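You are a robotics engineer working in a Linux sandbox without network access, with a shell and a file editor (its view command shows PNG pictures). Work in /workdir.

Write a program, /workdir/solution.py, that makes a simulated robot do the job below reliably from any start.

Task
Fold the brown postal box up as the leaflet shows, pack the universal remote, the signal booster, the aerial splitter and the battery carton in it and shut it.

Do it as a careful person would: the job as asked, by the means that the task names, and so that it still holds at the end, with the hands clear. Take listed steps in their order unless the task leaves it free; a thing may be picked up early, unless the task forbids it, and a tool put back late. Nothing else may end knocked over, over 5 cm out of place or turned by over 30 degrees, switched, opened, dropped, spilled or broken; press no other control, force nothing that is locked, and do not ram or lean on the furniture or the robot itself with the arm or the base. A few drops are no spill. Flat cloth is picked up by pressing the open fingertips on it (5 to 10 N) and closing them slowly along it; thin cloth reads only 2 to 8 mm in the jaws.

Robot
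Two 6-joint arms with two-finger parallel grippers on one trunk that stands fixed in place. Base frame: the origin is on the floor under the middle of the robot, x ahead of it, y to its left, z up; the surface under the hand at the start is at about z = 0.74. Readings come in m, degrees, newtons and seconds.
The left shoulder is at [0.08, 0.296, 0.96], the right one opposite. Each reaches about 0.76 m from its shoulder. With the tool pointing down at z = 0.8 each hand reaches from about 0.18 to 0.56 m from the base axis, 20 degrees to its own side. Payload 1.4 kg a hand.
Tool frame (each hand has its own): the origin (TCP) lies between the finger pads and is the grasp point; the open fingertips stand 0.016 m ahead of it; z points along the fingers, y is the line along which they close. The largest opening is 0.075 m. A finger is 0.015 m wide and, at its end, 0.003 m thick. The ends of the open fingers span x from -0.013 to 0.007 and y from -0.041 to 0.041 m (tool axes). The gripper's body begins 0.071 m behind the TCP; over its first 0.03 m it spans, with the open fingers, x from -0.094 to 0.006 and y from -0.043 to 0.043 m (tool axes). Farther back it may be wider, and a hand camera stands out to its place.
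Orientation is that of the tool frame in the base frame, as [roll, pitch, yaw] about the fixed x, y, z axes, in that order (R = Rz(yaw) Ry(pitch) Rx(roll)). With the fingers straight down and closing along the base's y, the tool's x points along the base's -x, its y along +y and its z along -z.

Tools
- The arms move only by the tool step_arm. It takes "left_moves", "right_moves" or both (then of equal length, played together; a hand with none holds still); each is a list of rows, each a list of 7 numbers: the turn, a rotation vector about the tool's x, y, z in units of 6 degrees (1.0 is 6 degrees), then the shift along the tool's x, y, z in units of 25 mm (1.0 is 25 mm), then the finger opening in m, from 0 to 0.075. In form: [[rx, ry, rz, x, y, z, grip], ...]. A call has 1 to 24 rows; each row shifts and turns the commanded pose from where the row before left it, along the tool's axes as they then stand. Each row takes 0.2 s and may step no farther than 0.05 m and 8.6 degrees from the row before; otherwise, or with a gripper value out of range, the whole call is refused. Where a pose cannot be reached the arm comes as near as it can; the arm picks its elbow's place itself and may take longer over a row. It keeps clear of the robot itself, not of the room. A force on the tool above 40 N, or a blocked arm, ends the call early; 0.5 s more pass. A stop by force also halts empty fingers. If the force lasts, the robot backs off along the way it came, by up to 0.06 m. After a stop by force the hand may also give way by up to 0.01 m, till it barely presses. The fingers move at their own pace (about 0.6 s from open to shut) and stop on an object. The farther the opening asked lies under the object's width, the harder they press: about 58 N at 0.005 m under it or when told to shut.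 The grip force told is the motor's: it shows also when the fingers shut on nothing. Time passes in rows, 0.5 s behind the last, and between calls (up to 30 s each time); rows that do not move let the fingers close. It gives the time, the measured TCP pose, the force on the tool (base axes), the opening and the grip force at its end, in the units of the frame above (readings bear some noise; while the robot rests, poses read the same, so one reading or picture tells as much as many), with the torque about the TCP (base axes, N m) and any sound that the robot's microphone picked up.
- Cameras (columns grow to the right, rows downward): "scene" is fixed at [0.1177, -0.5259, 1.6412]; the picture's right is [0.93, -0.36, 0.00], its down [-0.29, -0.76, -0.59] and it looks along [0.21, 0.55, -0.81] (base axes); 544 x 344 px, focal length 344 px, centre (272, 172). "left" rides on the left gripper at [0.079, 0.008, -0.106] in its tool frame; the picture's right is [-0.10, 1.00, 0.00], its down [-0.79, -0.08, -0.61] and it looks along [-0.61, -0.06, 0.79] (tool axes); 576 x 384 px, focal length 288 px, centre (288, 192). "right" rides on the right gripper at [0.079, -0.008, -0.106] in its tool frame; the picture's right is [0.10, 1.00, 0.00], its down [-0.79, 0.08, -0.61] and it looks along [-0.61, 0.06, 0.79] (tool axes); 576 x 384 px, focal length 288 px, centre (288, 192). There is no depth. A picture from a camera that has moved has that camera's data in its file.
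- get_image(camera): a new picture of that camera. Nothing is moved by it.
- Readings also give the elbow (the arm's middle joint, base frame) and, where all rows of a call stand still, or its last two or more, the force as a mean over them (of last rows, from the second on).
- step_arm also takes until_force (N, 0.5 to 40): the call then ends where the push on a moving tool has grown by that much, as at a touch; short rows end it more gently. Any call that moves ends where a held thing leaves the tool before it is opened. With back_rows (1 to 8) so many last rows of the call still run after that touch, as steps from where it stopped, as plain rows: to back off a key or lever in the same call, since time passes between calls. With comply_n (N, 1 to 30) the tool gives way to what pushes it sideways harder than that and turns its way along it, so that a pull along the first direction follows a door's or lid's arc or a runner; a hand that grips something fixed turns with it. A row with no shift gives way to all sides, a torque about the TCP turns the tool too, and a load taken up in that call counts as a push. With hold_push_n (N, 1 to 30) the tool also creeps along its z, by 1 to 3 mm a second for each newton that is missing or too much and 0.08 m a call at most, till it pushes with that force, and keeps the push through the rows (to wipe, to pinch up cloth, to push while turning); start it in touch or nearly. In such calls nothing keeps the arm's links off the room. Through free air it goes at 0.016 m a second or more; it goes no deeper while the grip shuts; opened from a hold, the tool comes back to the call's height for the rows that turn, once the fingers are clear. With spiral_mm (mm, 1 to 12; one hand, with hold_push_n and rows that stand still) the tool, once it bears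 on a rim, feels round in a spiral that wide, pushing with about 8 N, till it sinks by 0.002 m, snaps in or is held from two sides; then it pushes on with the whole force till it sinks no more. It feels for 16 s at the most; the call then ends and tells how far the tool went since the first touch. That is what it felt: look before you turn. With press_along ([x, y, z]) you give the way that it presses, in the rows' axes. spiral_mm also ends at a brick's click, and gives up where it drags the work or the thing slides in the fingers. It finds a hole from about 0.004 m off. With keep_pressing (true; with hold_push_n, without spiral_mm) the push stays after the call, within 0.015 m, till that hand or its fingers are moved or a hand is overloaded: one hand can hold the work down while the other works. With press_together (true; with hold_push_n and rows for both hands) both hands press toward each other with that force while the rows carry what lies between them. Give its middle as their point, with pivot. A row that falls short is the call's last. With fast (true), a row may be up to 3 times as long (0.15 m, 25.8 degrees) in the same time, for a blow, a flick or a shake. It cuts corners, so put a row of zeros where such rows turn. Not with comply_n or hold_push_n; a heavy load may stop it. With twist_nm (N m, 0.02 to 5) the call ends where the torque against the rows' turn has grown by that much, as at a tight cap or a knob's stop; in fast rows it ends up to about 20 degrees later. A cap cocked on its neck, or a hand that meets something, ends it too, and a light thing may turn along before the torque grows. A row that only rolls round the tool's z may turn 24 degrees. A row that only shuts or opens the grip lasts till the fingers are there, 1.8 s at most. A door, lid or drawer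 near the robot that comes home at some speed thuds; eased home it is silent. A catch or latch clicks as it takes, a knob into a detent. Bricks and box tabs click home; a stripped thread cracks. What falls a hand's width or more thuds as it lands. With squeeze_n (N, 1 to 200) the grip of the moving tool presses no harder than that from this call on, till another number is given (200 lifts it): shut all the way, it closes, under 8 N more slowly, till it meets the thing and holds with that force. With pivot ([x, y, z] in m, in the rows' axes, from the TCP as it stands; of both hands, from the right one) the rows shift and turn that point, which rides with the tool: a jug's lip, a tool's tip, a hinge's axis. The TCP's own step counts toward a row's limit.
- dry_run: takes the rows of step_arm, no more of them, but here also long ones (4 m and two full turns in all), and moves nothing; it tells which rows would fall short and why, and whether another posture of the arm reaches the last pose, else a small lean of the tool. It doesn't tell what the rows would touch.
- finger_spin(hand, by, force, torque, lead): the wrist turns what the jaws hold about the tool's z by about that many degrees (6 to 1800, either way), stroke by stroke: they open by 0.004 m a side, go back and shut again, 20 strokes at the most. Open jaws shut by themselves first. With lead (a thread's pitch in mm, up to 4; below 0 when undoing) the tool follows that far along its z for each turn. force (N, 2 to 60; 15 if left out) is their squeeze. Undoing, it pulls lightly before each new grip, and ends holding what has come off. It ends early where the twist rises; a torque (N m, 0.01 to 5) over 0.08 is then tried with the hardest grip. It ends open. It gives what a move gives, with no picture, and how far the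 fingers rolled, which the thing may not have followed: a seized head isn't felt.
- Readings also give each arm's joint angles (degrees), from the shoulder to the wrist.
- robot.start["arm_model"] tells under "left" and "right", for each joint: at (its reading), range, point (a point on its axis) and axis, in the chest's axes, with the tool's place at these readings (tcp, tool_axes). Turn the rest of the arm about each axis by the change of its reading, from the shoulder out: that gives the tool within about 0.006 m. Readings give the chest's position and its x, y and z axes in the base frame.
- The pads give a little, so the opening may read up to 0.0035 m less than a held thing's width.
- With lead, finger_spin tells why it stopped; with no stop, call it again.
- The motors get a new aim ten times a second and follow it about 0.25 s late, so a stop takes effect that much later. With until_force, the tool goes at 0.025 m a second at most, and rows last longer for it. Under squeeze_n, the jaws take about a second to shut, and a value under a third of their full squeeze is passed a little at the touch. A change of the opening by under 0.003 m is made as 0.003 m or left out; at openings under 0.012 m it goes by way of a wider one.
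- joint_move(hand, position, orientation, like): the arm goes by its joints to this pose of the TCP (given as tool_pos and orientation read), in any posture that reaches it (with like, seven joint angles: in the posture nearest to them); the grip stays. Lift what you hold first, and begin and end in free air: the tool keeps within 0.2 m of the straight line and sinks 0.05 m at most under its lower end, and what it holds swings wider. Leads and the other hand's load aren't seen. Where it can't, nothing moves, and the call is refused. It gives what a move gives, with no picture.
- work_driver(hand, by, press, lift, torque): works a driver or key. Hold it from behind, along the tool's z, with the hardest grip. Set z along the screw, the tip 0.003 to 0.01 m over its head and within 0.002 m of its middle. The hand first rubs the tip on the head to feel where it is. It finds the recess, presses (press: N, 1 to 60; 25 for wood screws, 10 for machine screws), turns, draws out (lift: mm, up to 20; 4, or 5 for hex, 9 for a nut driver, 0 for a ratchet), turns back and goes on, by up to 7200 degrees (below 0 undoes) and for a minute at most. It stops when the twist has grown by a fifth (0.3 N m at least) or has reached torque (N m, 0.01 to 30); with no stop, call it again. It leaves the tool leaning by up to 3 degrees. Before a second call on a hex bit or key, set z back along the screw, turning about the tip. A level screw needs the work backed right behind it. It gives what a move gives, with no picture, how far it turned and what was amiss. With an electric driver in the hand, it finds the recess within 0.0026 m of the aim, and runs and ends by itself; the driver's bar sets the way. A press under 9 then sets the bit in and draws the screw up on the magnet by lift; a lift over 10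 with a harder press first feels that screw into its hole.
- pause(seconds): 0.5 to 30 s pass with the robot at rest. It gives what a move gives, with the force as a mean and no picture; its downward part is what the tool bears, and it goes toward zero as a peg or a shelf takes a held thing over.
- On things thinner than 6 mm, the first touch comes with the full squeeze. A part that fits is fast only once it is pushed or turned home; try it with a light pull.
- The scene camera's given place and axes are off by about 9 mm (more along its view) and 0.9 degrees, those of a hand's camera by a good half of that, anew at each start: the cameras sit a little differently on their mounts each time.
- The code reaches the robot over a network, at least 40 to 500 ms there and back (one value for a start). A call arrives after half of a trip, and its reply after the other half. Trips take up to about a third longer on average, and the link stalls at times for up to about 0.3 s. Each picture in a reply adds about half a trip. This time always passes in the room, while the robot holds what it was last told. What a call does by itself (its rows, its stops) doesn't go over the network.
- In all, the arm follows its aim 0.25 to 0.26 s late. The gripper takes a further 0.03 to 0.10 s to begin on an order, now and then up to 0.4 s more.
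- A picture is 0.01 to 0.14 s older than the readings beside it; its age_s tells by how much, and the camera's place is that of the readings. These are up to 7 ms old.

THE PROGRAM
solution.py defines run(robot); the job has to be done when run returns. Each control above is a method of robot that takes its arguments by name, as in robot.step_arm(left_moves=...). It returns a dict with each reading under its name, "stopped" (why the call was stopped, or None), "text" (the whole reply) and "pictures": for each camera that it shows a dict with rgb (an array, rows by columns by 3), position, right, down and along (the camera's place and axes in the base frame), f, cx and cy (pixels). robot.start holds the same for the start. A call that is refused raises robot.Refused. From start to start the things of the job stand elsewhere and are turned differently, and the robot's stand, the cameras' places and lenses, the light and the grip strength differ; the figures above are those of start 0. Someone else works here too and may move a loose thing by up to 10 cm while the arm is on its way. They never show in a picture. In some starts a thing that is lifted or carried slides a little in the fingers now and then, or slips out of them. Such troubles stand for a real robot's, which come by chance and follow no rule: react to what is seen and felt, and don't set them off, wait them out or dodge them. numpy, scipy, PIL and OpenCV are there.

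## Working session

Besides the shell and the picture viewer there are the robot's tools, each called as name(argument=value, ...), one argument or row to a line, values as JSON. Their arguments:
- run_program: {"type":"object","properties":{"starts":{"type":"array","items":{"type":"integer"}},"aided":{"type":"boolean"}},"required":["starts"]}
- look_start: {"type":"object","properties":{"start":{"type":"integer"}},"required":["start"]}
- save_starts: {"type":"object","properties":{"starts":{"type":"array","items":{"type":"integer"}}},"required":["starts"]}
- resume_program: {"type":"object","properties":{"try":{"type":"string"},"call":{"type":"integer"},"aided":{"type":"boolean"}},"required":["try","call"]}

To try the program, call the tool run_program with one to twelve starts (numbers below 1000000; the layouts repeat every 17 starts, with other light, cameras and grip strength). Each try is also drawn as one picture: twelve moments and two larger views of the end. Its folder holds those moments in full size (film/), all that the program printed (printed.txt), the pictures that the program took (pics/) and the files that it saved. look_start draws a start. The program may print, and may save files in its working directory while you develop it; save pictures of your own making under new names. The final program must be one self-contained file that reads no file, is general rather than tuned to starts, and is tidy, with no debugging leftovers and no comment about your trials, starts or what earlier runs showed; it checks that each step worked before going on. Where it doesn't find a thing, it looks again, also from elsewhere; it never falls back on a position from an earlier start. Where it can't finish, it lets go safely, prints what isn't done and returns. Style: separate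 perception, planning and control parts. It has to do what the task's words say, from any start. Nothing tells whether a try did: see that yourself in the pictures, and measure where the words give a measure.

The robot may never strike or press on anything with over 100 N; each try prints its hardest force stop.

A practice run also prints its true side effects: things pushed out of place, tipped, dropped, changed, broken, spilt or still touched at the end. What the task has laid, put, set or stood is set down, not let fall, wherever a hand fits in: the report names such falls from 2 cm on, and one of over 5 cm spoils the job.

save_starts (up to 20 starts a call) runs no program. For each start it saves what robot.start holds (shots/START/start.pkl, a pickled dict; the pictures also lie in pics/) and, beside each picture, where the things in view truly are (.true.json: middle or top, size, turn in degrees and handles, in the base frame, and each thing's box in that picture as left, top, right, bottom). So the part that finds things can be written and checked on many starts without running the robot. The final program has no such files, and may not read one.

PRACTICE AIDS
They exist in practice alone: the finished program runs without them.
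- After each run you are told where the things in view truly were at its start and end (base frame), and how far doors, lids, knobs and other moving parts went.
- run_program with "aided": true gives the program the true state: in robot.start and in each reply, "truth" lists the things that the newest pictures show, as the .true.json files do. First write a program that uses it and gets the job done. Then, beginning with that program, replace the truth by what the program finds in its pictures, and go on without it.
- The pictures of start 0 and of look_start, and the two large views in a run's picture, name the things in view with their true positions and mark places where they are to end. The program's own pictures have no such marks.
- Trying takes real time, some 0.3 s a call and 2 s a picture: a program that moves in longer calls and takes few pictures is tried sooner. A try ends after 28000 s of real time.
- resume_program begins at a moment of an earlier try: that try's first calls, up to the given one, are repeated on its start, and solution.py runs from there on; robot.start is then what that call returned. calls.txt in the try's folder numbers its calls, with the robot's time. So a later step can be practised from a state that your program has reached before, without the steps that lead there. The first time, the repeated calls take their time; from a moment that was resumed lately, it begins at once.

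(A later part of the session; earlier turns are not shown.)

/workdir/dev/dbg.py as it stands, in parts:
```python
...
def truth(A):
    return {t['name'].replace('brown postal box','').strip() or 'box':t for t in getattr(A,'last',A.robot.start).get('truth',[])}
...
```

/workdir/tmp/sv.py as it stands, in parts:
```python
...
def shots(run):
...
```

run_program(
  starts=[20,21,23,24,25,26],
  aided=true,
)

```text
start 20: the program ran to its end; ended at 747 s after 423 calls; force stops 0; side effects: none; picture: runs/061_start20/film.png
truly, at the start (base frame, m): brown postal box middle [0.416, -0.015, 0.741], turned 144.0 degrees; universal remote middle [0.456, 0.324, 0.749], turned 77.0 degrees; brown postal box inside top [0.415, -0.016, 0.743], turned 144.0 degrees; signal booster middle [0.535, -0.367, 0.751], turned -104.0 degrees; aerial splitter middle [0.405, -0.43, 0.748], turned 140.0 degrees; battery carton middle [0.327, 0.412, 0.748], turned -145.0 degrees; brown postal box right front ear middle [0.377, 0.146, 0.741], turned to -0.0 degrees (shut 90.0, open 0.0); brown postal box right side middle [0.313, 0.059, 0.741], turned to 0.0 degrees (shut 90.0, open 0.0); brown postal box right lid wing middle [0.198, -0.117, 0.741], turned to 0.0 degrees (shut 90.0, open 0.0); brown postal box right back ear middle [0.251, -0.026, 0.741], turned to 0.0 degrees (shut 90.0, open 0.0); brown postal box lid middle [0.294, -0.182, 0.741], turned to -0.0 degrees (shut 90.0, open 0.0); brown postal box back wall middle [0.353, -0.101, 0.741], turned to -0.0 degrees (shut 90.0, open 0.0); brown postal box front wall middle [0.478, 0.071, 0.741], turned to -0.0 degrees (shut 90.0, open 0.0); brown postal box lid flap middle [0.237, -0.26, 0.741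], turned to 0.0 degrees (shut 90.0, open 0.0); brown postal box wall top middle [0.494, 0.094, 0.741], turned to -0.0 degrees (shut 90.0, open 0.0); brown postal box inner wall middle [0.511, 0.116, 0.741], turned to -0.0 degrees (shut 90.0, open 0.0)
truly, at the end (base frame, m): brown postal box middle [0.413, 0.038, 0.741], turned -179.0 degrees; universal remote middle [0.404, 0.069, 0.752], turned 91.0 degrees; brown postal box inside top [0.413, 0.036, 0.743], turned -179.0 degrees; signal booster middle [0.451, 0.009, 0.754], turned -89.0 degrees; aerial splitter middle [0.351, 0.012, 0.751], turned 91.0 degrees; battery carton middle [0.393, 0.009, 0.751], turned -179.0 degrees; brown postal box wall top middle [0.412, 0.116, 0.791], turned to 90.5 degrees (shut 90.0, open 0.0); brown postal box front wall middle [0.412, 0.12, 0.766], turned to 89.4 degrees (shut 90.0, open 0.0); brown postal box lid flap middle [0.412, 0.108, 0.77], turned to 86.9 degrees (shut 90.0, open 0.0); brown postal box right side middle [0.311, 0.036, 0.766], turned to 89.9 degrees (shut 90.0, open 0.0); brown postal box back wall middle [0.414, -0.045, 0.766], turned to 87.5 degrees (shut 90.0, open 0.0); brown postal box lid middle [0.413, 0.031, 0.79], turned to 92.8 degrees (shut 90.0, open 0.0); brown postal box left side middle [0.514, 0.039, 0.766], turned to 89.3 degrees (shut 90.0, open 0.0)
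truly, parts that move: brown postal box right front ear turns from 90 (shut) to 0 (open) degrees: -0 at the start, -68.8 to 159.1 on the way, 89.6 at the end; brown postal box right side turns from 90 (shut) to 0 (open) degrees: 0 at the start, 0 to 157.9 on the way, 89.9 at the end; brown postal box right lid wing turns from 90 (shut) to 0 (open) degrees: 0 at the start, 0 to 167.3 on the way, 91.9 at the end; brown postal box right back ear turns from 90 (shut) to 0 (open) degrees: 0 at the start, -68.7 to 161.6 on the way, 89.4 at the end; brown postal box lid turns from 90 (shut) to 0 (open) degrees: -0 at the start, -0.1 to 92.8 on the way, 92.8 at the end; brown postal box back wall turns from 90 (shut) to 0 (open) degrees: -0 at the start, -0.1 to 90.5 on the way, 87.5 at the end; brown postal box front wall turns from 90 (shut) to 0 (open) degrees: -0 at the start, -0.1 to 90.5 on the way, 89.4 at the end; brown postal box lid flap turns from 90 (shut) to 0 (open) degrees: 0 at the start, 0 to 121.6 on the way, 86.9 at the end
OK 13 [] flap=87 wing-=96 lid=93 fear+=90 bear-=89 back=88 wing+=92 side+=90 inner=89 bear+=89 front=89 rim=90 side-=89 fear-=90

start 21: the program ran to its end; ended at 796 s after 408 calls; force stops 0; side effects: none; picture: runs/061_start21/film.png
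truly, at the start (base frame, m): brown postal box middle [0.48, 0.056, 0.741], turned 172.0 degrees; universal remote middle [0.419, 0.32, 0.749], turned 147.0 degrees; brown postal box inside top [0.48, 0.054, 0.743], turned 172.0 degrees; signal booster middle [0.597, -0.412, 0.751], turned 109.0 degrees; aerial splitter middle [0.45, -0.407, 0.748], turned 167.0 degrees; battery carton middle [0.384, 0.442, 0.748], turned -27.0 degrees; brown postal box right front ear middle [0.37, 0.18, 0.741], turned to -0.0 degrees (shut 90.0, open 0.0); brown postal box right side middle [0.355, 0.073, 0.741], turned to 0.0 degrees (shut 90.0, open 0.0); brown postal box front wall middle [0.495, 0.161, 0.741], turned to -0.0 degrees (shut 90.0, open 0.0); brown postal box wall top middle [0.499, 0.189, 0.741], turned to -0.0 degrees (shut 90.0, open 0.0); brown postal box inner wall middle [0.502, 0.216, 0.741], turned to -0.0 degrees (shut 90.0, open 0.0); brown postal box right back ear middle [0.34, -0.031, 0.741], turned to 0.0 degrees (shut 90.0, open 0.0); brown postal box back wall middle [0.465, -0.049, 0.741], turned to -0.0 degrees (shut 90.0, open 0.0); brown postal box left front ear middle [0.62, 0.144, 0.741], turned to -0.0 degrees (shut 90.0, open 0.0); brown postal box lid flap middle [0.437, -0.245, 0.741], turned to 0.0 degrees (shut 90.0, open 0.0); brown postal box left side middle [0.605, 0.038, 0.741], turned to 0.0 degrees (shut 90.0, open 0.0)
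truly, at the end (base frame, m): brown postal box middle [0.427, 0.009, 0.741], turned -179.0 degrees; universal remote middle [0.432, 0.039, 0.752], turned 91.0 degrees; brown postal box inside top [0.427, 0.007, 0.743], turned -179.0 degrees; aerial splitter middle [0.368, -0.022, 0.751], turned -90.0 degrees; battery carton middle [0.409, -0.021, 0.751], turned 1.0 degrees; brown postal box right back ear middle [0.354, -0.071, 0.766], turned to 89.4 degrees (shut 90.0, open 0.0); brown postal box wall top middle [0.426, 0.087, 0.791], turned to 90.5 degrees (shut 90.0, open 0.0); brown postal box front wall middle [0.426, 0.09, 0.766], turned to 89.4 degrees (shut 90.0, open 0.0); brown postal box inner wall middle [0.426, 0.083, 0.766], turned to 88.6 degrees (shut 90.0, open 0.0); brown postal box back wall middle [0.428, -0.074, 0.766], turned to 87.5 degrees (shut 90.0, open 0.0); brown postal box lid flap middle [0.426, 0.079, 0.768], turned to 86.4 degrees (shut 90.0, open 0.0); brown postal box right side middle [0.325, 0.007, 0.766], turned to 89.8 degrees (shut 90.0, open 0.0); brown postal box right lid wing middle [0.33, 0.003, 0.771], turned to 90.7 degrees (shut 90.0, open 0.0); brown postal box lid middle [0.427, 0.001, 0.789], turned to 93.2 degrees (shut 90.0, open 0.0)
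truly, parts that move: brown postal box right front ear turns from 90 (shut) to 0 (open) degrees: -0 at the start, -70.2 to 168 on the way, 89.6 at the end; brown postal box right side turns from 90 (shut) to 0 (open) degrees: 0 at the start, 0 to 158.4 on the way, 89.8 at the end; brown postal box front wall turns from 90 (shut) to 0 (open) degrees: -0 at the start, -0.1 to 90.6 on the way, 89.4 at the end; brown postal box wall top turns from 90 (shut) to 0 (open) degrees: -0 at the start, -0 to 97.3 on the way, 90.5 at the end; brown postal box inner wall turns from 90 (shut) to 0 (open) degrees: -0 at the start, -0 to 109.9 on the way, 88.6 at the end; brown postal box right back ear turns from 90 (shut) to 0 (open) degrees: 0 at the start, -70.1 to 160.8 on the way, 89.4 at the end; brown postal box back wall turns from 90 (shut) to 0 (open) degrees: -0 at the start, -0.1 to 90.5 on the way, 87.5 at the end; brown postal box left front ear turns from 90 (shut) to 0 (open) degrees: -0 at the start, -46 to 165.4 on the way, 89.6 at the end
OK 13 [] fear+=90 flap=86 wing+=91 lid=93 inner=89 rim=90 side+=90 front=89 bear+=90 wing-=97 back=88 side-=90 bear-=89 fear-=90

start 23: the program ran to its end; ended at 978 s after 615 calls; force stops 0; side effects: none; picture: runs/061_start23/film.png
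truly, at the start (base frame, m): brown postal box middle [0.461, 0.094, 0.741], turned 163.0 degrees; universal remote middle [0.282, 0.493, 0.749], turned -175.0 degrees; brown postal box inside top [0.46, 0.092, 0.743], turned 163.0 degrees; signal booster middle [0.4, -0.316, 0.751], turned -91.0 degrees; aerial splitter middle [0.292, -0.272, 0.748], turned -33.0 degrees; battery carton middle [0.551, 0.384, 0.748], turned 138.0 degrees; brown postal box right lid wing middle [0.289, -0.074, 0.741], turned to 0.0 degrees (shut 90.0, open 0.0); brown postal box right front ear middle [0.371, 0.233, 0.741], turned to -0.0 degrees (shut 90.0, open 0.0); brown postal box lid middle [0.401, -0.105, 0.741], turned to 0.0 degrees (shut 90.0, open 0.0); brown postal box lid flap middle [0.373, -0.197, 0.741], turned to 0.0 degrees (shut 90.0, open 0.0); brown postal box right back ear middle [0.309, 0.029, 0.741], turned to 0.0 degrees (shut 90.0, open 0.0); brown postal box back wall middle [0.43, -0.008, 0.741], turned to -0.0 degrees (shut 90.0, open 0.0); brown postal box inner wall middle [0.507, 0.249, 0.741], turned to -0.0 degrees (shut 90.0, open 0.0); brown postal box wall top middle [0.499, 0.223, 0.741], turned to -0.0 degrees (shut 90.0, open 0.0); brown postal box right side middle [0.34, 0.13, 0.741], turned to 0.0 degrees (shut 90.0, open 0.0); brown postal box front wall middle [0.491, 0.196, 0.741], turned to -0.0 degrees (shut 90.0, open 0.0)
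truly, at the end (base frame, m): brown postal box middle [0.385, 0.041, 0.741], turned -179.0 degrees; universal remote middle [0.384, 0.074, 0.752], turned 91.0 degrees; brown postal box inside top [0.385, 0.039, 0.743], turned -179.0 degrees; signal booster middle [0.362, -0.39, 0.751], turned -89.0 degrees; aerial splitter middle [0.488, -0.346, 0.748], turned -87.0 degrees; battery carton middle [0.551, 0.384, 0.748], turned 138.0 degrees; brown postal box lid flap middle [0.388, -0.251, 0.76], turned to 64.2 degrees (shut 90.0, open 0.0); brown postal box right lid wing middle [0.291, -0.17, 0.76], turned to 93.3 degrees (shut 90.0, open 0.0); brown postal box lid middle [0.387, -0.166, 0.742], turned to -0.0 degrees (shut 90.0, open 0.0); brown postal box wall top middle [0.384, 0.12, 0.79], turned to 90.9 degrees (shut 90.0, open 0.0); brown postal box front wall middle [0.384, 0.123, 0.766], turned to 89.4 degrees (shut 90.0, open 0.0); brown postal box inner wall middle [0.384, 0.116, 0.766], turned to 88.3 degrees (shut 90.0, open 0.0); brown postal box left lid wing middle [0.482, -0.168, 0.76], turned to 96.6 degrees (shut 90.0, open 0.0); brown postal box right back ear middle [0.312, -0.039, 0.766], turned to 87.3 degrees (shut 90.0, open 0.0); brown postal box back wall middle [0.386, -0.065, 0.742], turned to 0.0 degrees (shut 90.0, open 0.0); brown postal box right side middle [0.283, 0.04, 0.766], turned to 89.7 degrees (shut 90.0, open 0.0)
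truly, parts that move: brown postal box right lid wing turns from 90 (shut) to 0 (open) degrees: 0 at the start, 0 to 165.2 on the way, 93.3 at the end; brown postal box right front ear turns from 90 (shut) to 0 (open) degrees: -0 at the start, -70.1 to 167 on the way, 89.6 at the end; brown postal box lid turns from 90 (shut) to 0 (open) degrees: 0 at the start, 0 to 0.1 on the way, -0 at the end; brown postal box lid flap turns from 90 (shut) to 0 (open) degrees: 0 at the start, 0 to 120.6 on the way, 64.2 at the end; brown postal box right back ear turns from 90 (shut) to 0 (open) degrees: 0 at the start, -70.1 to 161.1 on the way, 87.3 at the end; brown postal box back wall turns from 90 (shut) to 0 (open) degrees: -0 at the start, -0 to -0 on the way, 0 at the end; brown postal box inner wall turns from 90 (shut) to 0 (open) degrees: -0 at the start, -0 to 110.5 on the way, 88.3 at the end; brown postal box wall top turns from 90 (shut) to 0 (open) degrees: -0 at the start, -0 to 97.8 on the way, 90.9 at the end
FAILED 9 ['[337] packing the universal remote: the universal remote is not seen to lie in the box', '[435] packing the universal remote: cannot find the universal remote', '[524] packing the universal remote: cannot see the universal remote from close by', '[611] packing the universal remote: cannot see the universal remote from close by']

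start 24: the program ran to its end; ended at 364 s after 280 calls; force stops 0; side effects: none; picture: runs/061_start24/film.png
truly, at the start (base frame, m): brown postal box middle [0.467, -0.047, 0.741], turned -179.0 degrees; universal remote middle [0.653, 0.247, 0.749], turned -47.0 degrees; brown postal box inside top [0.467, -0.048, 0.743], turned -179.0 degrees; signal booster middle [0.535, -0.536, 0.751], turned 4.0 degrees; aerial splitter middle [0.481, -0.442, 0.748], turned 26.0 degrees; battery carton middle [0.398, 0.268, 0.748], turned 91.0 degrees; brown postal box right back ear middle [0.342, -0.154, 0.741], turned to 0.0 degrees (shut 90.0, open 0.0); brown postal box right lid wing middle [0.354, -0.259, 0.741], turned to 0.0 degrees (shut 90.0, open 0.0); brown postal box right front ear middle [0.339, 0.059, 0.741], turned to -0.0 degrees (shut 90.0, open 0.0); brown postal box right side middle [0.34, -0.048, 0.741], turned to 0.0 degrees (shut 90.0, open 0.0); brown postal box back wall middle [0.468, -0.153, 0.741], turned to -0.0 degrees (shut 90.0, open 0.0); brown postal box lid middle [0.47, -0.254, 0.741], turned to 0.0 degrees (shut 90.0, open 0.0); brown postal box front wall middle [0.465, 0.06, 0.741], turned to -0.0 degrees (shut 90.0, open 0.0); brown postal box wall top middle [0.465, 0.087, 0.741], turned to -0.0 degrees (shut 90.0, open 0.0); brown postal box lid flap middle [0.471, -0.35, 0.741], turned to 0.0 degrees (shut 90.0, open 0.0); brown postal box inner wall middle [0.464, 0.115, 0.741], turned to -0.0 degrees (shut 90.0, open 0.0)
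truly, at the end (base frame, m): brown postal box middle [0.467, -0.047, 0.741], turned -179.0 degrees; universal remote middle [0.653, 0.247, 0.749], turned -47.0 degrees; brown postal box inside top [0.467, -0.048, 0.743], turned -179.0 degrees; signal booster middle [0.535, -0.536, 0.751], turned 4.0 degrees; aerial splitter middle [0.481, -0.442, 0.748], turned 26.0 degrees; battery carton middle [0.398, 0.268, 0.748], turned 91.0 degrees; brown postal box right lid wing middle [0.354, -0.259, 0.741], turned to 0.0 degrees (shut 90.0, open 0.0); brown postal box lid flap middle [0.471, -0.35, 0.741], turned to 0.0 degrees (shut 90.0, open 0.0); brown postal box right back ear middle [0.342, -0.154, 0.741], turned to 0.0 degrees (shut 90.0, open 0.0); brown postal box lid middle [0.47, -0.254, 0.741], turned to 0.0 degrees (shut 90.0, open 0.0); brown postal box back wall middle [0.468, -0.153, 0.741], turned to -0.0 degrees (shut 90.0, open 0.0); brown postal box inner wall middle [0.464, 0.115, 0.741], turned to -0.0 degrees (shut 90.0, open 0.0); brown postal box right side middle [0.34, -0.048, 0.741], turned to 0.0 degrees (shut 90.0, open 0.0); brown postal box left lid wing middle [0.585, -0.255, 0.741], turned to 0.0 degrees (shut 90.0, open 0.0); brown postal box wall top middle [0.465, 0.087, 0.741], turned to -0.0 degrees (shut 90.0, open 0.0); brown postal box front wall middle [0.465, 0.06, 0.741], turned to -0.0 degrees (shut 90.0, open 0.0)
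truly, parts that move: brown postal box right back ear turns from 90 (shut) to 0 (open) degrees: 0 at the start, 0 to 0 on the way, 0 at the end; brown postal box right lid wing turns from 90 (shut) to 0 (open) degrees: 0 at the start, 0 to 0 on the way, 0 at the end; brown postal box right front ear turns from 90 (shut) to 0 (open) degrees: -0 at the start, -0 to -0 on the way, -0 at the end; brown postal box right side turns from 90 (shut) to 0 (open) degrees: 0 at the start, 0 to 0 on the way, 0 at the end; brown postal box back wall turns from 90 (shut) to 0 (open) degrees: -0 at the start, -0 to -0 on the way, -0 at the end; brown postal box lid turns from 90 (shut) to 0 (open) degrees: 0 at the start, 0 to 0 on the way, 0 at the end; brown postal box front wall turns from 90 (shut) to 0 (open) degrees: -0 at the start, -0 to -0 on the way, -0 at the end; brown postal box wall top turns from 90 (shut) to 0 (open) degrees: -0 at the start, -0 to -0 on the way, -0 at the end
FAILED 0 ['[64] looking the table over: cannot find the universal remote', '[134] looking the table over: cannot find the universal remote', '[204] looking the table over: cannot find the universal remote', '[274] looking the table over: cannot find the universal remote']

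start 25: the program ran to its end; ended at 369 s after 280 calls; force stops 0; side effects: none; picture: runs/061_start25/film.png
truly, at the start (base frame, m): brown postal box middle [0.484, -0.038, 0.741], turned 166.0 degrees; universal remote middle [0.585, 0.243, 0.749], turned -122.0 degrees; brown postal box inside top [0.484, -0.04, 0.743], turned 166.0 degrees; signal booster middle [0.361, -0.453, 0.751], turned -3.0 degrees; aerial splitter middle [0.636, -0.262, 0.748], turned -102.0 degrees; battery carton middle [0.351, 0.227, 0.748], turned 82.0 degrees; brown postal box right lid wing middle [0.32, -0.213, 0.741], turned to 0.0 degrees (shut 90.0, open 0.0); brown postal box right front ear middle [0.389, 0.097, 0.741], turned to -0.0 degrees (shut 90.0, open 0.0); brown postal box right back ear middle [0.336, -0.109, 0.741], turned to 0.0 degrees (shut 90.0, open 0.0); brown postal box lid middle [0.433, -0.239, 0.741], turned to 0.0 degrees (shut 90.0, open 0.0); brown postal box right side middle [0.362, -0.007, 0.741], turned to 0.0 degrees (shut 90.0, open 0.0); brown postal box lid flap middle [0.409, -0.332, 0.741], turned to 0.0 degrees (shut 90.0, open 0.0); brown postal box back wall middle [0.458, -0.141, 0.741], turned to -0.0 degrees (shut 90.0, open 0.0); brown postal box front wall middle [0.511, 0.065, 0.741], turned to -0.0 degrees (shut 90.0, open 0.0); brown postal box wall top middle [0.518, 0.092, 0.741], turned to -0.0 degrees (shut 90.0, open 0.0); brown postal box inner wall middle [0.524, 0.119, 0.741], turned to -0.0 degrees (shut 90.0, open 0.0)
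truly, at the end (base frame, m): brown postal box middle [0.484, -0.038, 0.741], turned 166.0 degrees; universal remote middle [0.585, 0.243, 0.749], turned -122.0 degrees; brown postal box inside top [0.484, -0.04, 0.743], turned 166.0 degrees; signal booster middle [0.361, -0.453, 0.751], turned -3.0 degrees; aerial splitter middle [0.636, -0.262, 0.748], turned -102.0 degrees; battery carton middle [0.351, 0.227, 0.748], turned 82.0 degrees; brown postal box lid flap middle [0.409, -0.332, 0.741], turned to 0.0 degrees (shut 90.0, open 0.0); brown postal box right lid wing middle [0.32, -0.213, 0.741], turned to 0.0 degrees (shut 90.0, open 0.0); brown postal box lid middle [0.433, -0.239, 0.741], turned to 0.0 degrees (shut 90.0, open 0.0); brown postal box right back ear middle [0.336, -0.109, 0.741], turned to 0.0 degrees (shut 90.0, open 0.0); brown postal box back wall middle [0.458, -0.141, 0.741], turned to -0.0 degrees (shut 90.0, open 0.0); brown postal box left lid wing middle [0.545, -0.271, 0.741], turned to 0.0 degrees (shut 90.0, open 0.0); brown postal box right front ear middle [0.389, 0.097, 0.741], turned to -0.0 degrees (shut 90.0, open 0.0); brown postal box inner wall middle [0.524, 0.119, 0.741], turned to -0.0 degrees (shut 90.0, open 0.0); brown postal box left back ear middle [0.58, -0.172, 0.741], turned to 0.0 degrees (shut 90.0, open 0.0); brown postal box right side middle [0.362, -0.007, 0.741], turned to 0.0 degrees (shut 90.0, open 0.0)
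truly, parts that move: brown postal box right lid wing turns from 90 (shut) to 0 (open) degrees: 0 at the start, 0 to 0 on the way, 0 at the end; brown postal box right front ear turns from 90 (shut) to 0 (open) degrees: -0 at the start, -0 to -0 on the way, -0 at the end; brown postal box right back ear turns from 90 (shut) to 0 (open) degrees: 0 at the start, 0 to 0 on the way, 0 at the end; brown postal box lid turns from 90 (shut) to 0 (open) degrees: 0 at the start, 0 to 0 on the way, 0 at the end; brown postal box right side turns from 90 (shut) to 0 (open) degrees: 0 at the start, 0 to 0 on the way, 0 at the end; brown postal box lid flap turns from 90 (shut) to 0 (open) degrees: 0 at the start, 0 to 0 on the way, 0 at the end; brown postal box back wall turns from 90 (shut) to 0 (open) degrees: -0 at the start, -0 to -0 on the way, -0 at the end; brown postal box front wall turns from 90 (shut) to 0 (open) degrees: -0 at the start, -0 to -0 on the way, -0 at the end
FAILED 0 ['[64] looking the table over: cannot find the universal remote', '[134] looking the table over: cannot find the universal remote', '[204] looking the table over: cannot find the universal remote', '[274] looking the table over: cannot find the universal remote']

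start 26: the program ran to its end; ended at 1063 s after 687 calls; force stops 0; side effects: none; picture: runs/061_start26/film.png
truly, at the start (base frame, m): brown postal box middle [0.499, 0.039, 0.741], turned 167.0 degrees; universal remote middle [0.713, 0.33, 0.749], turned 151.0 degrees; brown postal box inside top [0.499, 0.038, 0.743], turned 167.0 degrees; signal booster middle [0.583, -0.364, 0.751], turned 38.0 degrees; aerial splitter middle [0.352, -0.393, 0.748], turned 171.0 degrees; battery carton middle [0.468, 0.328, 0.748], turned -60.0 degrees; brown postal box right lid wing middle [0.337, -0.138, 0.741], turned to 0.0 degrees (shut 90.0, open 0.0); brown postal box right back ear middle [0.352, -0.034, 0.741], turned to 0.0 degrees (shut 90.0, open 0.0); brown postal box lid middle [0.451, -0.162, 0.741], turned to 0.0 degrees (shut 90.0, open 0.0); brown postal box back wall middle [0.474, -0.064, 0.741], turned to -0.0 degrees (shut 90.0, open 0.0); brown postal box lid flap middle [0.428, -0.256, 0.741], turned to 0.0 degrees (shut 90.0, open 0.0); brown postal box right side middle [0.376, 0.069, 0.741], turned to 0.0 degrees (shut 90.0, open 0.0); brown postal box left lid wing middle [0.563, -0.192, 0.741], turned to 0.0 degrees (shut 90.0, open 0.0); brown postal box left back ear middle [0.597, -0.093, 0.741], turned to 0.0 degrees (shut 90.0, open 0.0); brown postal box right front ear middle [0.401, 0.173, 0.741], turned to -0.0 degrees (shut 90.0, open 0.0); brown postal box front wall middle [0.524, 0.143, 0.741], turned to -0.0 degrees (shut 90.0, open 0.0)
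truly, at the end (base frame, m): brown postal box middle [0.375, 0.034, 0.742], turned -178.0 degrees; universal remote middle [0.713, 0.33, 0.749], turned 151.0 degrees; brown postal box inside top [0.375, 0.032, 0.743], turned -178.0 degrees; signal booster middle [0.583, -0.364, 0.751], turned 38.0 degrees; aerial splitter middle [0.352, -0.393, 0.748], turned 171.0 degrees; battery carton middle [0.468, 0.328, 0.748], turned -60.0 degrees; brown postal box lid flap middle [0.383, -0.258, 0.76], turned to 65.4 degrees (shut 90.0, open 0.0); brown postal box right lid wing middle [0.286, -0.179, 0.76], turned to 98.3 degrees (shut 90.0, open 0.0); brown postal box lid middle [0.381, -0.173, 0.741], turned to 0.0 degrees (shut 90.0, open 0.0); brown postal box wall top middle [0.373, 0.113, 0.791], turned to 89.6 degrees (shut 90.0, open 0.0); brown postal box front wall middle [0.373, 0.116, 0.766], turned to 89.4 degrees (shut 90.0, open 0.0); brown postal box inner wall middle [0.373, 0.109, 0.766], turned to 89.5 degrees (shut 90.0, open 0.0); brown postal box left lid wing middle [0.475, -0.174, 0.76], turned to 97.3 degrees (shut 90.0, open 0.0); brown postal box right back ear middle [0.303, -0.048, 0.766], turned to 87.2 degrees (shut 90.0, open 0.0); brown postal box back wall middle [0.378, -0.072, 0.742], turned to -0.0 degrees (shut 90.0, open 0.0); brown postal box right side middle [0.273, 0.031, 0.766], turned to 89.2 degrees (shut 90.0, open 0.0)
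truly, parts that move: brown postal box right lid wing turns from 90 (shut) to 0 (open) degrees: 0 at the start, 0 to 169.6 on the way, 98.3 at the end; brown postal box right back ear turns from 90 (shut) to 0 (open) degrees: 0 at the start, -56.2 to 161.3 on the way, 87.2 at the end; brown postal box lid turns from 90 (shut) to 0 (open) degrees: 0 at the start, -0.1 to 0.1 on the way, 0 at the end; brown postal box back wall turns from 90 (shut) to 0 (open) degrees: -0 at the start, -0 to 0.1 on the way, -0 at the end; brown postal box lid flap turns from 90 (shut) to 0 (open) degrees: 0 at the start, 0 to 123.2 on the way, 65.4 at the end; brown postal box right side turns from 90 (shut) to 0 (open) degrees: 0 at the start, 0 to 154.1 on the way, 89.2 at the end; brown postal box left lid wing turns from 90 (shut) to 0 (open) degrees: 0 at the start, 0 to 172 on the way, 97.3 at the end; brown postal box left back ear turns from 90 (shut) to 0 (open) degrees: 0 at the start, -69.2 to 165.7 on the way, 89.6 at the end
FAILED 9 ['[68] looking the table over: cannot find the universal remote', '[142] looking the table over: cannot find the universal remote', '[216] looking the table over: cannot find the universal remote', '[573] packing the universal remote: cannot find the universal remote', '[609] packing the universal remote: cannot find the universal remote', '[645] packing the universal remote: cannot find the universal remote', '[681] packing the universal remote: cannot find the universal remote']
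```

```bash
cd /workdir
grep -n "^def \|^class " src/perception.py; sed -n '/^class Shot/,/^def find_gripper/p' src/perception.py | head -90; sed -n '/^class Thing/,$p' src/models.py
```

```text
8:class Shot:
52:def white_balance(shots):
69:def from_above(shot, image, places, height):
76:def table_map(shots):
81:def shadow(folds, lid_heading, half):
90:def find_box(shots, states, lid_headings, half=130):
104:def fit_line(points):
114:def find_table(shots):
127:def find_leaflet(shots, edge):
148:def outline_samples():
162:def meets_card(poses, origin, directions, length=np.inf):
173:def placed(poses, panel, points):
178:def edges_in_view(shot, camera, poses, chosen=True):
195:def silhouette(shot, camera, folds):
203:def find_fold(shot, camera, folds, name, angles):
221:def find_steps(shot, u, n, reach):
237:class OutlineFit:
284:def find_finger_ends(shots):
298:def calibrate(shots, box):
335:def find_gripper(shots):
344:def filled_in(mask):
349:def thing_mask(shot, name):
365:def is_remote(shot, blob, blind):
373:def on_table(place):
377:class Sighting:
385:def find_thing(shot, name, hidden=None, level=TABLE):
class Shot:
    """A picture with its camera's data and, from a hand's camera, the joint angles at which it was taken."""

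    def __init__(self, name, picture, given_mount=None):
        self.name, self.rgb = name, picture['rgb']
        self.f, self.centre = picture['f'], np.array([picture['cx'], picture['cy']]) - 0.5
        U, _, V = np.linalg.svd(np.c_[picture['right'], picture['down'], picture['along']])
        self.camera = pose(picture['position'], U @ V)
        self.gains, self.hidden = np.ones(3), np.zeros(self.rgb.shape[:2], bool)
        if given_mount is not None:
            self.joints, self.given_mount = inverse(name, self.camera @ inv(given_mount)), given_mount

    def project(self, camera, points):
        d = apply(inv(camera), points)
        return d[..., :2] / np.maximum(d[..., 2:], 1e-3) * self.f + self.centre

    def rays(self, camera, pixels):
        d = (np.asarray(pixels, float) - self.centre) / self.f
        return np.concatenate([d, np.ones(d.shape[:-1] + (1,))], -1) @ camera[:3, :3].T

    def colours(self, blur=0.0):
        rgb = self.rgb.astype(np.float32) * self.gains.astype(np.float32)
        return cv2.GaussianBlur(rgb, (0, 0), blur) if blur else rgb

    def chroma(self):
        """Red against blue, green against both, and brightness."""
        rgb = self.colours(0.7)
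        total = rgb.sum(2)
        return (rgb[..., 0] - rgb[..., 2]) / (total + 10), (3 * rgb[..., 1] - total) / (total + 10), total

    def card_and_table(self):
        warm, green, total = self.chroma()
        plain = (np.abs(green) < 0.08) & (total > 70)
        return plain & (warm > 0.09) & (warm < 0.3), plain & (warm < -0.06) & (warm > -0.27)

    @cached_property
    def card_and_background(self):
        """What is surely card, and what lies behind it: the table, or anything pale that is not brown."""
        (card, table), (warm, _, total) = self.card_and_table(), self.chroma()
        card &= warm > 0.115
        pale = (warm < 0.075) & (total > (0.55 * np.median(total[card]) if card.any() else 200))
        return card, table | pale & ~self.hidden


def white_balance(shots):
    """Gains that make the mean of the card's brown and the table's blue grey."""
    masks = [shot.card_and_table() for shot in shots]
    brown, blue = (np.vstack([shot.rgb[mask[k]][::7] for shot, mask in zip(shots, masks)]) + 1.0 for k in (0, 1))
    if min(len(brown), len(blue)) < 200:
        return np.ones(3)
    cast = sum(np.median(np.log(rgb) - np.log(rgb).mean(1, keepdims=True), 0) for rgb in (brown, blue)) / 2
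    return np.exp(-cast)


# ---- The table, seen from above --------------------------------------------------------------------------------------

CELL = 0.003
MAP_ORIGIN = np.array([-0.05, -0.85])
MAP = MAP_ORIGIN + CELL * np.moveaxis(np.mgrid[:370, :567], 0, -1)


def from_above(shot, image, places, height):
    """An image of the shot's size, sampled where these places at that height appear in it; 0 outside."""
    points = np.concatenate([places, np.full(places.shape[:-1] + (1,), height)], -1)
    pixels = shot.project(shot.camera, points).astype(np.float32)
    return cv2.remap(image.astype(np.float32), pixels[..., 0], pixels[..., 1], cv2.INTER_LINEAR)


def table_map(shots):
    """For each cell of the map, how often it was seen as card and how often as table."""
    return sum(from_above(shot, np.dstack(shot.card_and_table()), MAP, TABLE) for shot in shots)


def shadow(folds, lid_heading, half):
    """The cells around the floor's middle that the box covers, seen from above."""
    R, shape = box_frame(0, 0, lid_heading)[:3, :3], np.zeros((2 * half + 1,) * 2, np.uint8)
    for name, T in panel_poses(folds).items():
        outline = apply(T, np.c_[PANELS[name][3], 0 * PANELS[name][3][:, 0]]) @ R.T
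        cv2.fillPoly(shape, [np.round(outline[:, 1::-1] / CELL + half).astype(np.int32)], 1)
    return shape


def find_box(shots, states, lid_headings, half=130):
    """The box frame at which the box, folded in one of these ways, fits the brown on the table best, and how well."""
    card, table = np.moveaxis(table_map(shots), -1, 0)
    evidence = cv2.copyMakeBorder(np.clip(card - table, -1, 1), 60, 60, 0, 0, cv2.BORDER_CONSTANT)
    found = []
    for folds, lid_heading in product(states, lid_headings):
        shape = shadow(folds, lid_heading, half)
        template = 2.0 * shape - cv2.dilate(shape, np.ones((15, 15)))
class Thing:
    """A thing to pack. The jaws close along its y; `seen` is the part that has its colour, `slot` its place in the box."""

    def __init__(self, size, seen, squeeze, slot, nudge):
        self.size, self.seen, self.squeeze, self.slot, self.nudge = vec(*size) * MM, block(*seen), squeeze, slot, nudge


THINGS = {
    'universal remote': Thing((140, 41, 19), (135, 40, 0, 18), 25, (0, -31), 0),
    'battery carton': Thing((31, 54, 16), (31, 54, 0, 16), 8, (18.5, 29), 0),
    'signal booster': Thing((92, 46, 22), (74, 46, 0, 22), 25, (-43, 29), -6),
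    'aerial splitter': Thing((46, 48, 17), (20, 40, 16.5, 17), 25, (61, 29), 6),
}
```

```bash
cd /workdir && sed -n '/^# ---- .*[Tt]hings/,$p' src/perception.py; cat tmp/mk.py
```

```text
# ---- The things to pack ----------------------------------------------------------------------------------------------

def find_gripper(shots):
    """The pixels that the open gripper covers: those that are dark in all of a hand's pictures."""
    brightest = cv2.GaussianBlur(np.max([shot.rgb.max(2) for shot in shots], 0), (0, 0), 1.0)
    dark = brightest < 0.62 * np.median(brightest[:120])
    _, labels = cv2.connectedComponents(dark.astype(np.uint8))
    covered = (dark & np.isin(labels, labels[-1])).astype(np.uint8)
    return cv2.dilate(cv2.morphologyEx(covered, cv2.MORPH_CLOSE, np.ones((11, 11))), np.ones((7, 7))) > 0


def filled_in(mask):
    hull = cv2.convexHull(cv2.findNonZero(mask.astype(np.uint8)))
    return cv2.fillConvexPoly(np.zeros(mask.shape, np.uint8), hull, 1) > 0


def thing_mask(shot, name):
    """The pixels that have the colour by which a thing is known."""
    r, g, b = np.moveaxis(shot.colours(0.5), -1, 0) + 4
    if name == 'battery carton':
        return r > 2.1 * np.maximum(g, b)
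    if name == 'aerial splitter':
        count, blobs = cv2.connectedComponents(((g > 0.7 * r) & (r > 0.9 * g) & (g > 2.0 * b)).astype(np.uint8))
        label_hue = np.r_[9, ndimage.median(g / r, blobs, np.arange(1, count + 1))[:-1]]
        return g / r > np.maximum(label_hue - 0.04, 0.77)[blobs]      # the brass connectors are a little redder
    if name == 'signal booster':
        return (b > 2.5 * r) & (b > 1.45 * g)
    surroundings = np.logical_or(*shot.card_and_table())
    level = np.median((r + g + b)[surroundings]) if surroundings.any() else 0
    return (b < 1.38 * r) & (r < 1.25 * b) & (g < 1.25 * r) & (r + g + b < 0.68 * level)


def is_remote(shot, blob, blind):
    """Whether a dark blob has coloured keys and lies on the table or the card."""
    r, g, b = (shot.colours()[blob] + 4).T
    grown = [cv2.dilate(blob.astype(np.uint8), np.ones((k, k))) > 0 for k in (7, 13)]
    around = np.logical_or(*shot.card_and_table())[grown[1] & ~grown[0] & ~blind]
    return (r > 1.5 * g).sum() > 1 and ((g > 1.15 * r) & (g > 1.15 * b)).any() and around.sum() > 0.5 * len(around)


def on_table(place):
    return 120 < place[0] < 950 and abs(place[1]) < 700


class Sighting:
    """Where a thing lies, how well its shape fitted, the share of it that was in view and its area in pixels."""

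    def __init__(self, overlap, place, share, area):
        self.overlap, self.place, self.share = overlap, place, min(share, 1.0)
        self.quality = np.sqrt(area) * (overlap * self.share) ** 4


def find_thing(shot, name, hidden=None, level=TABLE):
    """The best sighting in one picture of a thing that lies flat at that level, or None."""
    thing = THINGS[name]
    blind = np.zeros(shot.rgb.shape[:2], bool) if hidden is None else hidden.copy()
    blind[[0, -1]] = blind[:, [0, -1]] = True
    near_blind = cv2.dilate(blind.astype(np.uint8), np.ones((5, 5))) > 0
    mask = (thing_mask(shot, name) & ~blind).astype(np.uint8)
    mask = cv2.morphologyEx(mask, cv2.MORPH_CLOSE, np.ones((1, 1) if name == 'aerial splitter' else (5, 5)))
    if name == 'universal remote':      # the card's cut edges are as dark, but thin
        mask = cv2.morphologyEx(ndimage.binary_fill_holes(mask).astype(np.uint8), cv2.MORPH_OPEN, np.ones((7, 7)))

    def hull(x):
        corners = shot.project(shot.camera, apply(lying(x[0] * MM, x[1] * MM, x[2], level), thing.seen))
        return cv2.convexHull(corners.astype(np.float32))[:, 0], corners

    def filled(polygon):
        return cv2.fillConvexPoly(np.zeros_like(mask), np.round(polygon * 16).astype(np.int32), 1, shift=4) > 0

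    def residuals(x):
        corners = hull(x)[1]
        a = corners[cv2.convexHull(corners.astype(np.float32), returnPoints=False)[:, 0]]
        sides = np.roll(a, -1, 0) - a
        normals = sides[:, ::-1] * [1, -1] / np.linalg.norm(sides, axis=1)[:, None]
        return np.r_[((rim[:, None] - a) * normals).sum(2).max(1) + 0.5, (x - guess) / 30]

    best = None
    for contour in cv2.findContours(mask, cv2.RETR_EXTERNAL, cv2.CHAIN_APPROX_NONE)[0]:
        if len(contour) < 16:
            continue
        pixels = contour[:, 0]
        rays = shot.rays(shot.camera, pixels)
        if rays[:, 2].max() > -0.2:
            continue
        spots = shot.camera[:2, 3] + rays[:, :2] * (level + thing.seen[:, 2].mean() - shot.camera[2, 3]) / rays[:, 2:]
        middle, size, angle = cv2.minAreaRect((spots / MM).astype(np.float32))
        if not 0.5 < max(size) * MM / np.ptp(thing.seen, axis=0).max() < 2.2:
            continue
        blob = filled(cv2.convexHull(pixels)[:, 0]) & ~blind
        rim = pixels[~near_blind[pixels[:, 1], pixels[:, 0]]][::max(1, len(pixels) // 120)]
        if len(rim) < 12 or not on_table(middle) or name == 'universal remote' and not is_remote(shot, blob, blind):
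            continue
        for turn in (0, 45, 90, 135):
            guess = x = np.array([*middle, angle + turn])
            for scale in (4.0, 1.0):
                x, _ = least_squares(residuals, x, len(rim), scale, rounds=4)
            model = filled(hull(x)[0]) & ~blind
            overlap = (model & blob).sum() / (model | blob).sum()
            if overlap > (best[0] if best else 0.5):
                place = lying(x[0] * MM, x[1] * MM, x[2], level)
                best = overlap, place, model.sum() / cv2.contourArea(hull(x)[0]), model.sum()
    return best and Sighting(*best)
# mk.py thing cols scale run:n,n  -> picture + mask outline
from sv import *
name=[n for n in THINGS if sys.argv[1] in n][0]; ims=[]
for a in sys.argv[4:]:
    run,ns=a.split(':'); S=shots(run)
    for n in ns.split(','):
        s=S[int(n)]; im=s.rgb.copy(); m=(thing_mask(s,name)&~s.hidden).astype(np.uint8)
        cv2.drawContours(im,cv2.findContours(m,cv2.RETR_LIST,cv2.CHAIN_APPROX_NONE)[0],-1,(0,255,0),1)
        cv2.drawContours(im,cv2.findContours(s.hidden.astype(np.uint8),cv2.RETR_LIST,cv2.CHAIN_APPROX_NONE)[0],-1,(255,0,255),1)
        cv2.putText(im,f'{run[4:]} {n}',(5,18),0,.6,(255,255,0),2); ims.append(im)
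tile(ims,int(sys.argv[2]),'/workdir/tmp/v.png',float(sys.argv[3]))
```

```bash
cd /workdir && cat tmp/sv.py; cat > tmp/t1.py <<'EOF'
from sv import *
for run in ('061_start24','061_start25','061_start26','061_start23'):
    S=shots(run); out=[]
    for i,s in enumerate(S):
        t=s.truth.get('universal remote')
        if t:
            if not out: print(t)
            out.append(f'{i}{s.name[0]}')
    print(run,len(S),' '.join(out[:60]))
EOF
cd tmp && python3 t1.py
```

```text
import sys; sys.path.insert(0,'/workdir/src')
from job import *
import os
if os.path.exists("/workdir/tmp/v.png"): os.remove("/workdir/tmp/v.png")
import pickle
np.set_printoptions(precision=1,suppress=True,linewidth=200)
def shots(run):
    S={s.n:s for s in pickle.load(open(f'/workdir/runs/{run}/shots.pkl','rb'))}
    for s in S.values():
        if s.rgb.ndim==1: s.rgb=cv2.imdecode(s.rgb,1)[...,::-1].copy()
    try: W=state(run,max(pickle.load(open(f'/workdir/runs/{run}/states.pkl','rb'))))
    except Exception: W=None
    for s in S.values():
        if not hasattr(s,'hidden') and s.name in SIDE: s.hidden=filled_in(W.arms[s.name].hidden)
    return S
def state(run,k):
    return pickle.loads(pickle.load(open(f'/workdir/runs/{run}/states.pkl','rb'))[k][1])
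def tile(ims,cols,out,scale=1):
    ims=[cv2.resize(i,None,fx=scale,fy=scale,interpolation=cv2.INTER_AREA) for i in ims]
    while len(ims)%cols: ims.append(ims[0]*0)
    cv2.imwrite(out,np.vstack([np.hstack(ims[i:i+cols]) for i in range(0,len(ims),cols)])[...,::-1])
if __name__=='__main__':
    ims=[]
    for a in sys.argv[3:]:
        run,ns=a.split(':'); S=shots(run)
        for n in ns.split(','):
            im=S[int(n)].rgb.copy(); cv2.putText(im,f'{run[4:]} {n}',(5,18),0,.6,(255,255,0),2); ims.append(im)
    tile(ims,int(sys.argv[1]),'/workdir/tmp/v.png',float(sys.argv[2]))Traceback (most recent call last):
  File "/workdir/tmp/t1.py", line 5, in <module>
    t=s.truth.get('universal remote')
      ^^^^^^^
AttributeError: 'int' object has no attribute 'truth'
```

```bash
cd /workdir/tmp && sed -i 's/for i,s in enumerate(S):/for i,s in S.items():/' t1.py && python3 t1.py | cut -c1-330
```

```text
{'name': 'universal remote', 'centre': [0.653, 0.247, 0.749], 'size': [0.042, 0.14, 0.019], 'yaw': -47.0, 'tilt': 0, 'foot_top_z': [0.74, 0.759]}
061_start24 120 2l 3r 5l 6r 8l 9r 16l 18l 20l 22l 24l 28r 30r 32r 34r 36r 38r 40r 44l 45r 47l 48r 50l 51r 57l 58r 60l 61r 63l 64r 72l 73r 75l 76r 78l 79r 86l 88l 90l 92l 94l 98r 100r 102r 104r 106r 108r 110r 114l 115r 117l 118r 120l 121r 127l 128r 130l 131r 133l 134r
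{'name': 'universal remote', 'centre': [0.585, 0.243, 0.749], 'size': [0.042, 0.14, 0.019], 'yaw': -122.0, 'tilt': 0, 'foot_top_z': [0.74, 0.759]}
061_start25 120 2l 3r 5l 6r 8l 9r 16l 18l 20l 22l 24l 28r 30r 32r 34r 36r 38r 40r 44l 45r 47l 48r 50l 51r 57l 58r 60l 61r 63l 64r 72l 73r 75l 76r 78l 79r 86l 88l 90l 92l 94l 98r 100r 102r 104r 106r 108r 110r 114l 115r 117l 118r 120l 121r 127l 128r 130l 131r 133l 134r
{'name': 'universal remote', 'centre': [0.713, 0.33, 0.749], 'size': [0.042, 0.14, 0.019], 'yaw': 151.0, 'tilt': 0, 'foot_top_z': [0.74, 0.759]}
061_start26 227 2l 3r 5l 6r 8l 9r 16l 18l 20l 22l 24l 26l 28l 32r 34r 36r 38r 40r 42r 44r 48l 49r 51l 52r 54l 55r 61l 62r 64l 65r 67l 68r 76l 77r 79l 80r 82l 83r 90l 92l 94l 96l 98l 100l 102l 106r 108r 110r 112r 114r 116r 118r 122l 123r 125l 126r 128l 129r 135l 136r
{'name': 'universal remote', 'centre': [0.282, 0.493, 0.749], 'size': [0.042, 0.14, 0.019], 'yaw': -175.0, 'tilt': 0, 'foot_top_z': [0.74, 0.759]}
061_start23 186 2l 3r 5l 6r 8l 9r 16l 18l 20l 22l 24l 26l 28l 32r 34r 36r 38r 40r 42r 44r 51r 54r 57r 60r 73r 76r 89r 95r 99l 101l 105l 111l 117l 122r 128r 132l 134l 138l 144l 150l 158l 162l 164l 168l 177r 181r 183r 187r 202r 208l 210l 214l 220l 245l 251r 253r 257r 263r 269r 275r
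```

```bash
cd /workdir/tmp && python3 mk.py remote 3 0.8 061_start24:2,5,44 061_start25:2,44 061_start26:2 061_start23:336,344,358 2>&1 | tail -3; W=150 ./lg 061_start23 330 360 "SIGHT|TROU"
```

```text
    s=S[int(n)]; im=s.rgb.copy(); m=(thing_mask(s,name)&~s.hidden).astype(np.uint8)
      ~^^^^^^^^
KeyError: 336
 [337] SIGHT l universal remote q47.9 ov0.84 sh1.00 moved [32.6 1.7] err [33.4 -0.4]
TROUBLE packing the universal remote: the universal remote is not seen to lie in the box []
 [353] SIGHT l universal remote none
```

```bash
cd /workdir/tmp && python3 mk.py remote 3 0.8 061_start24:2,5,44 061_start25:2,44 061_start26:2 061_start23:337,353 2>&1 | tail -3
```

```text
(no output)
```

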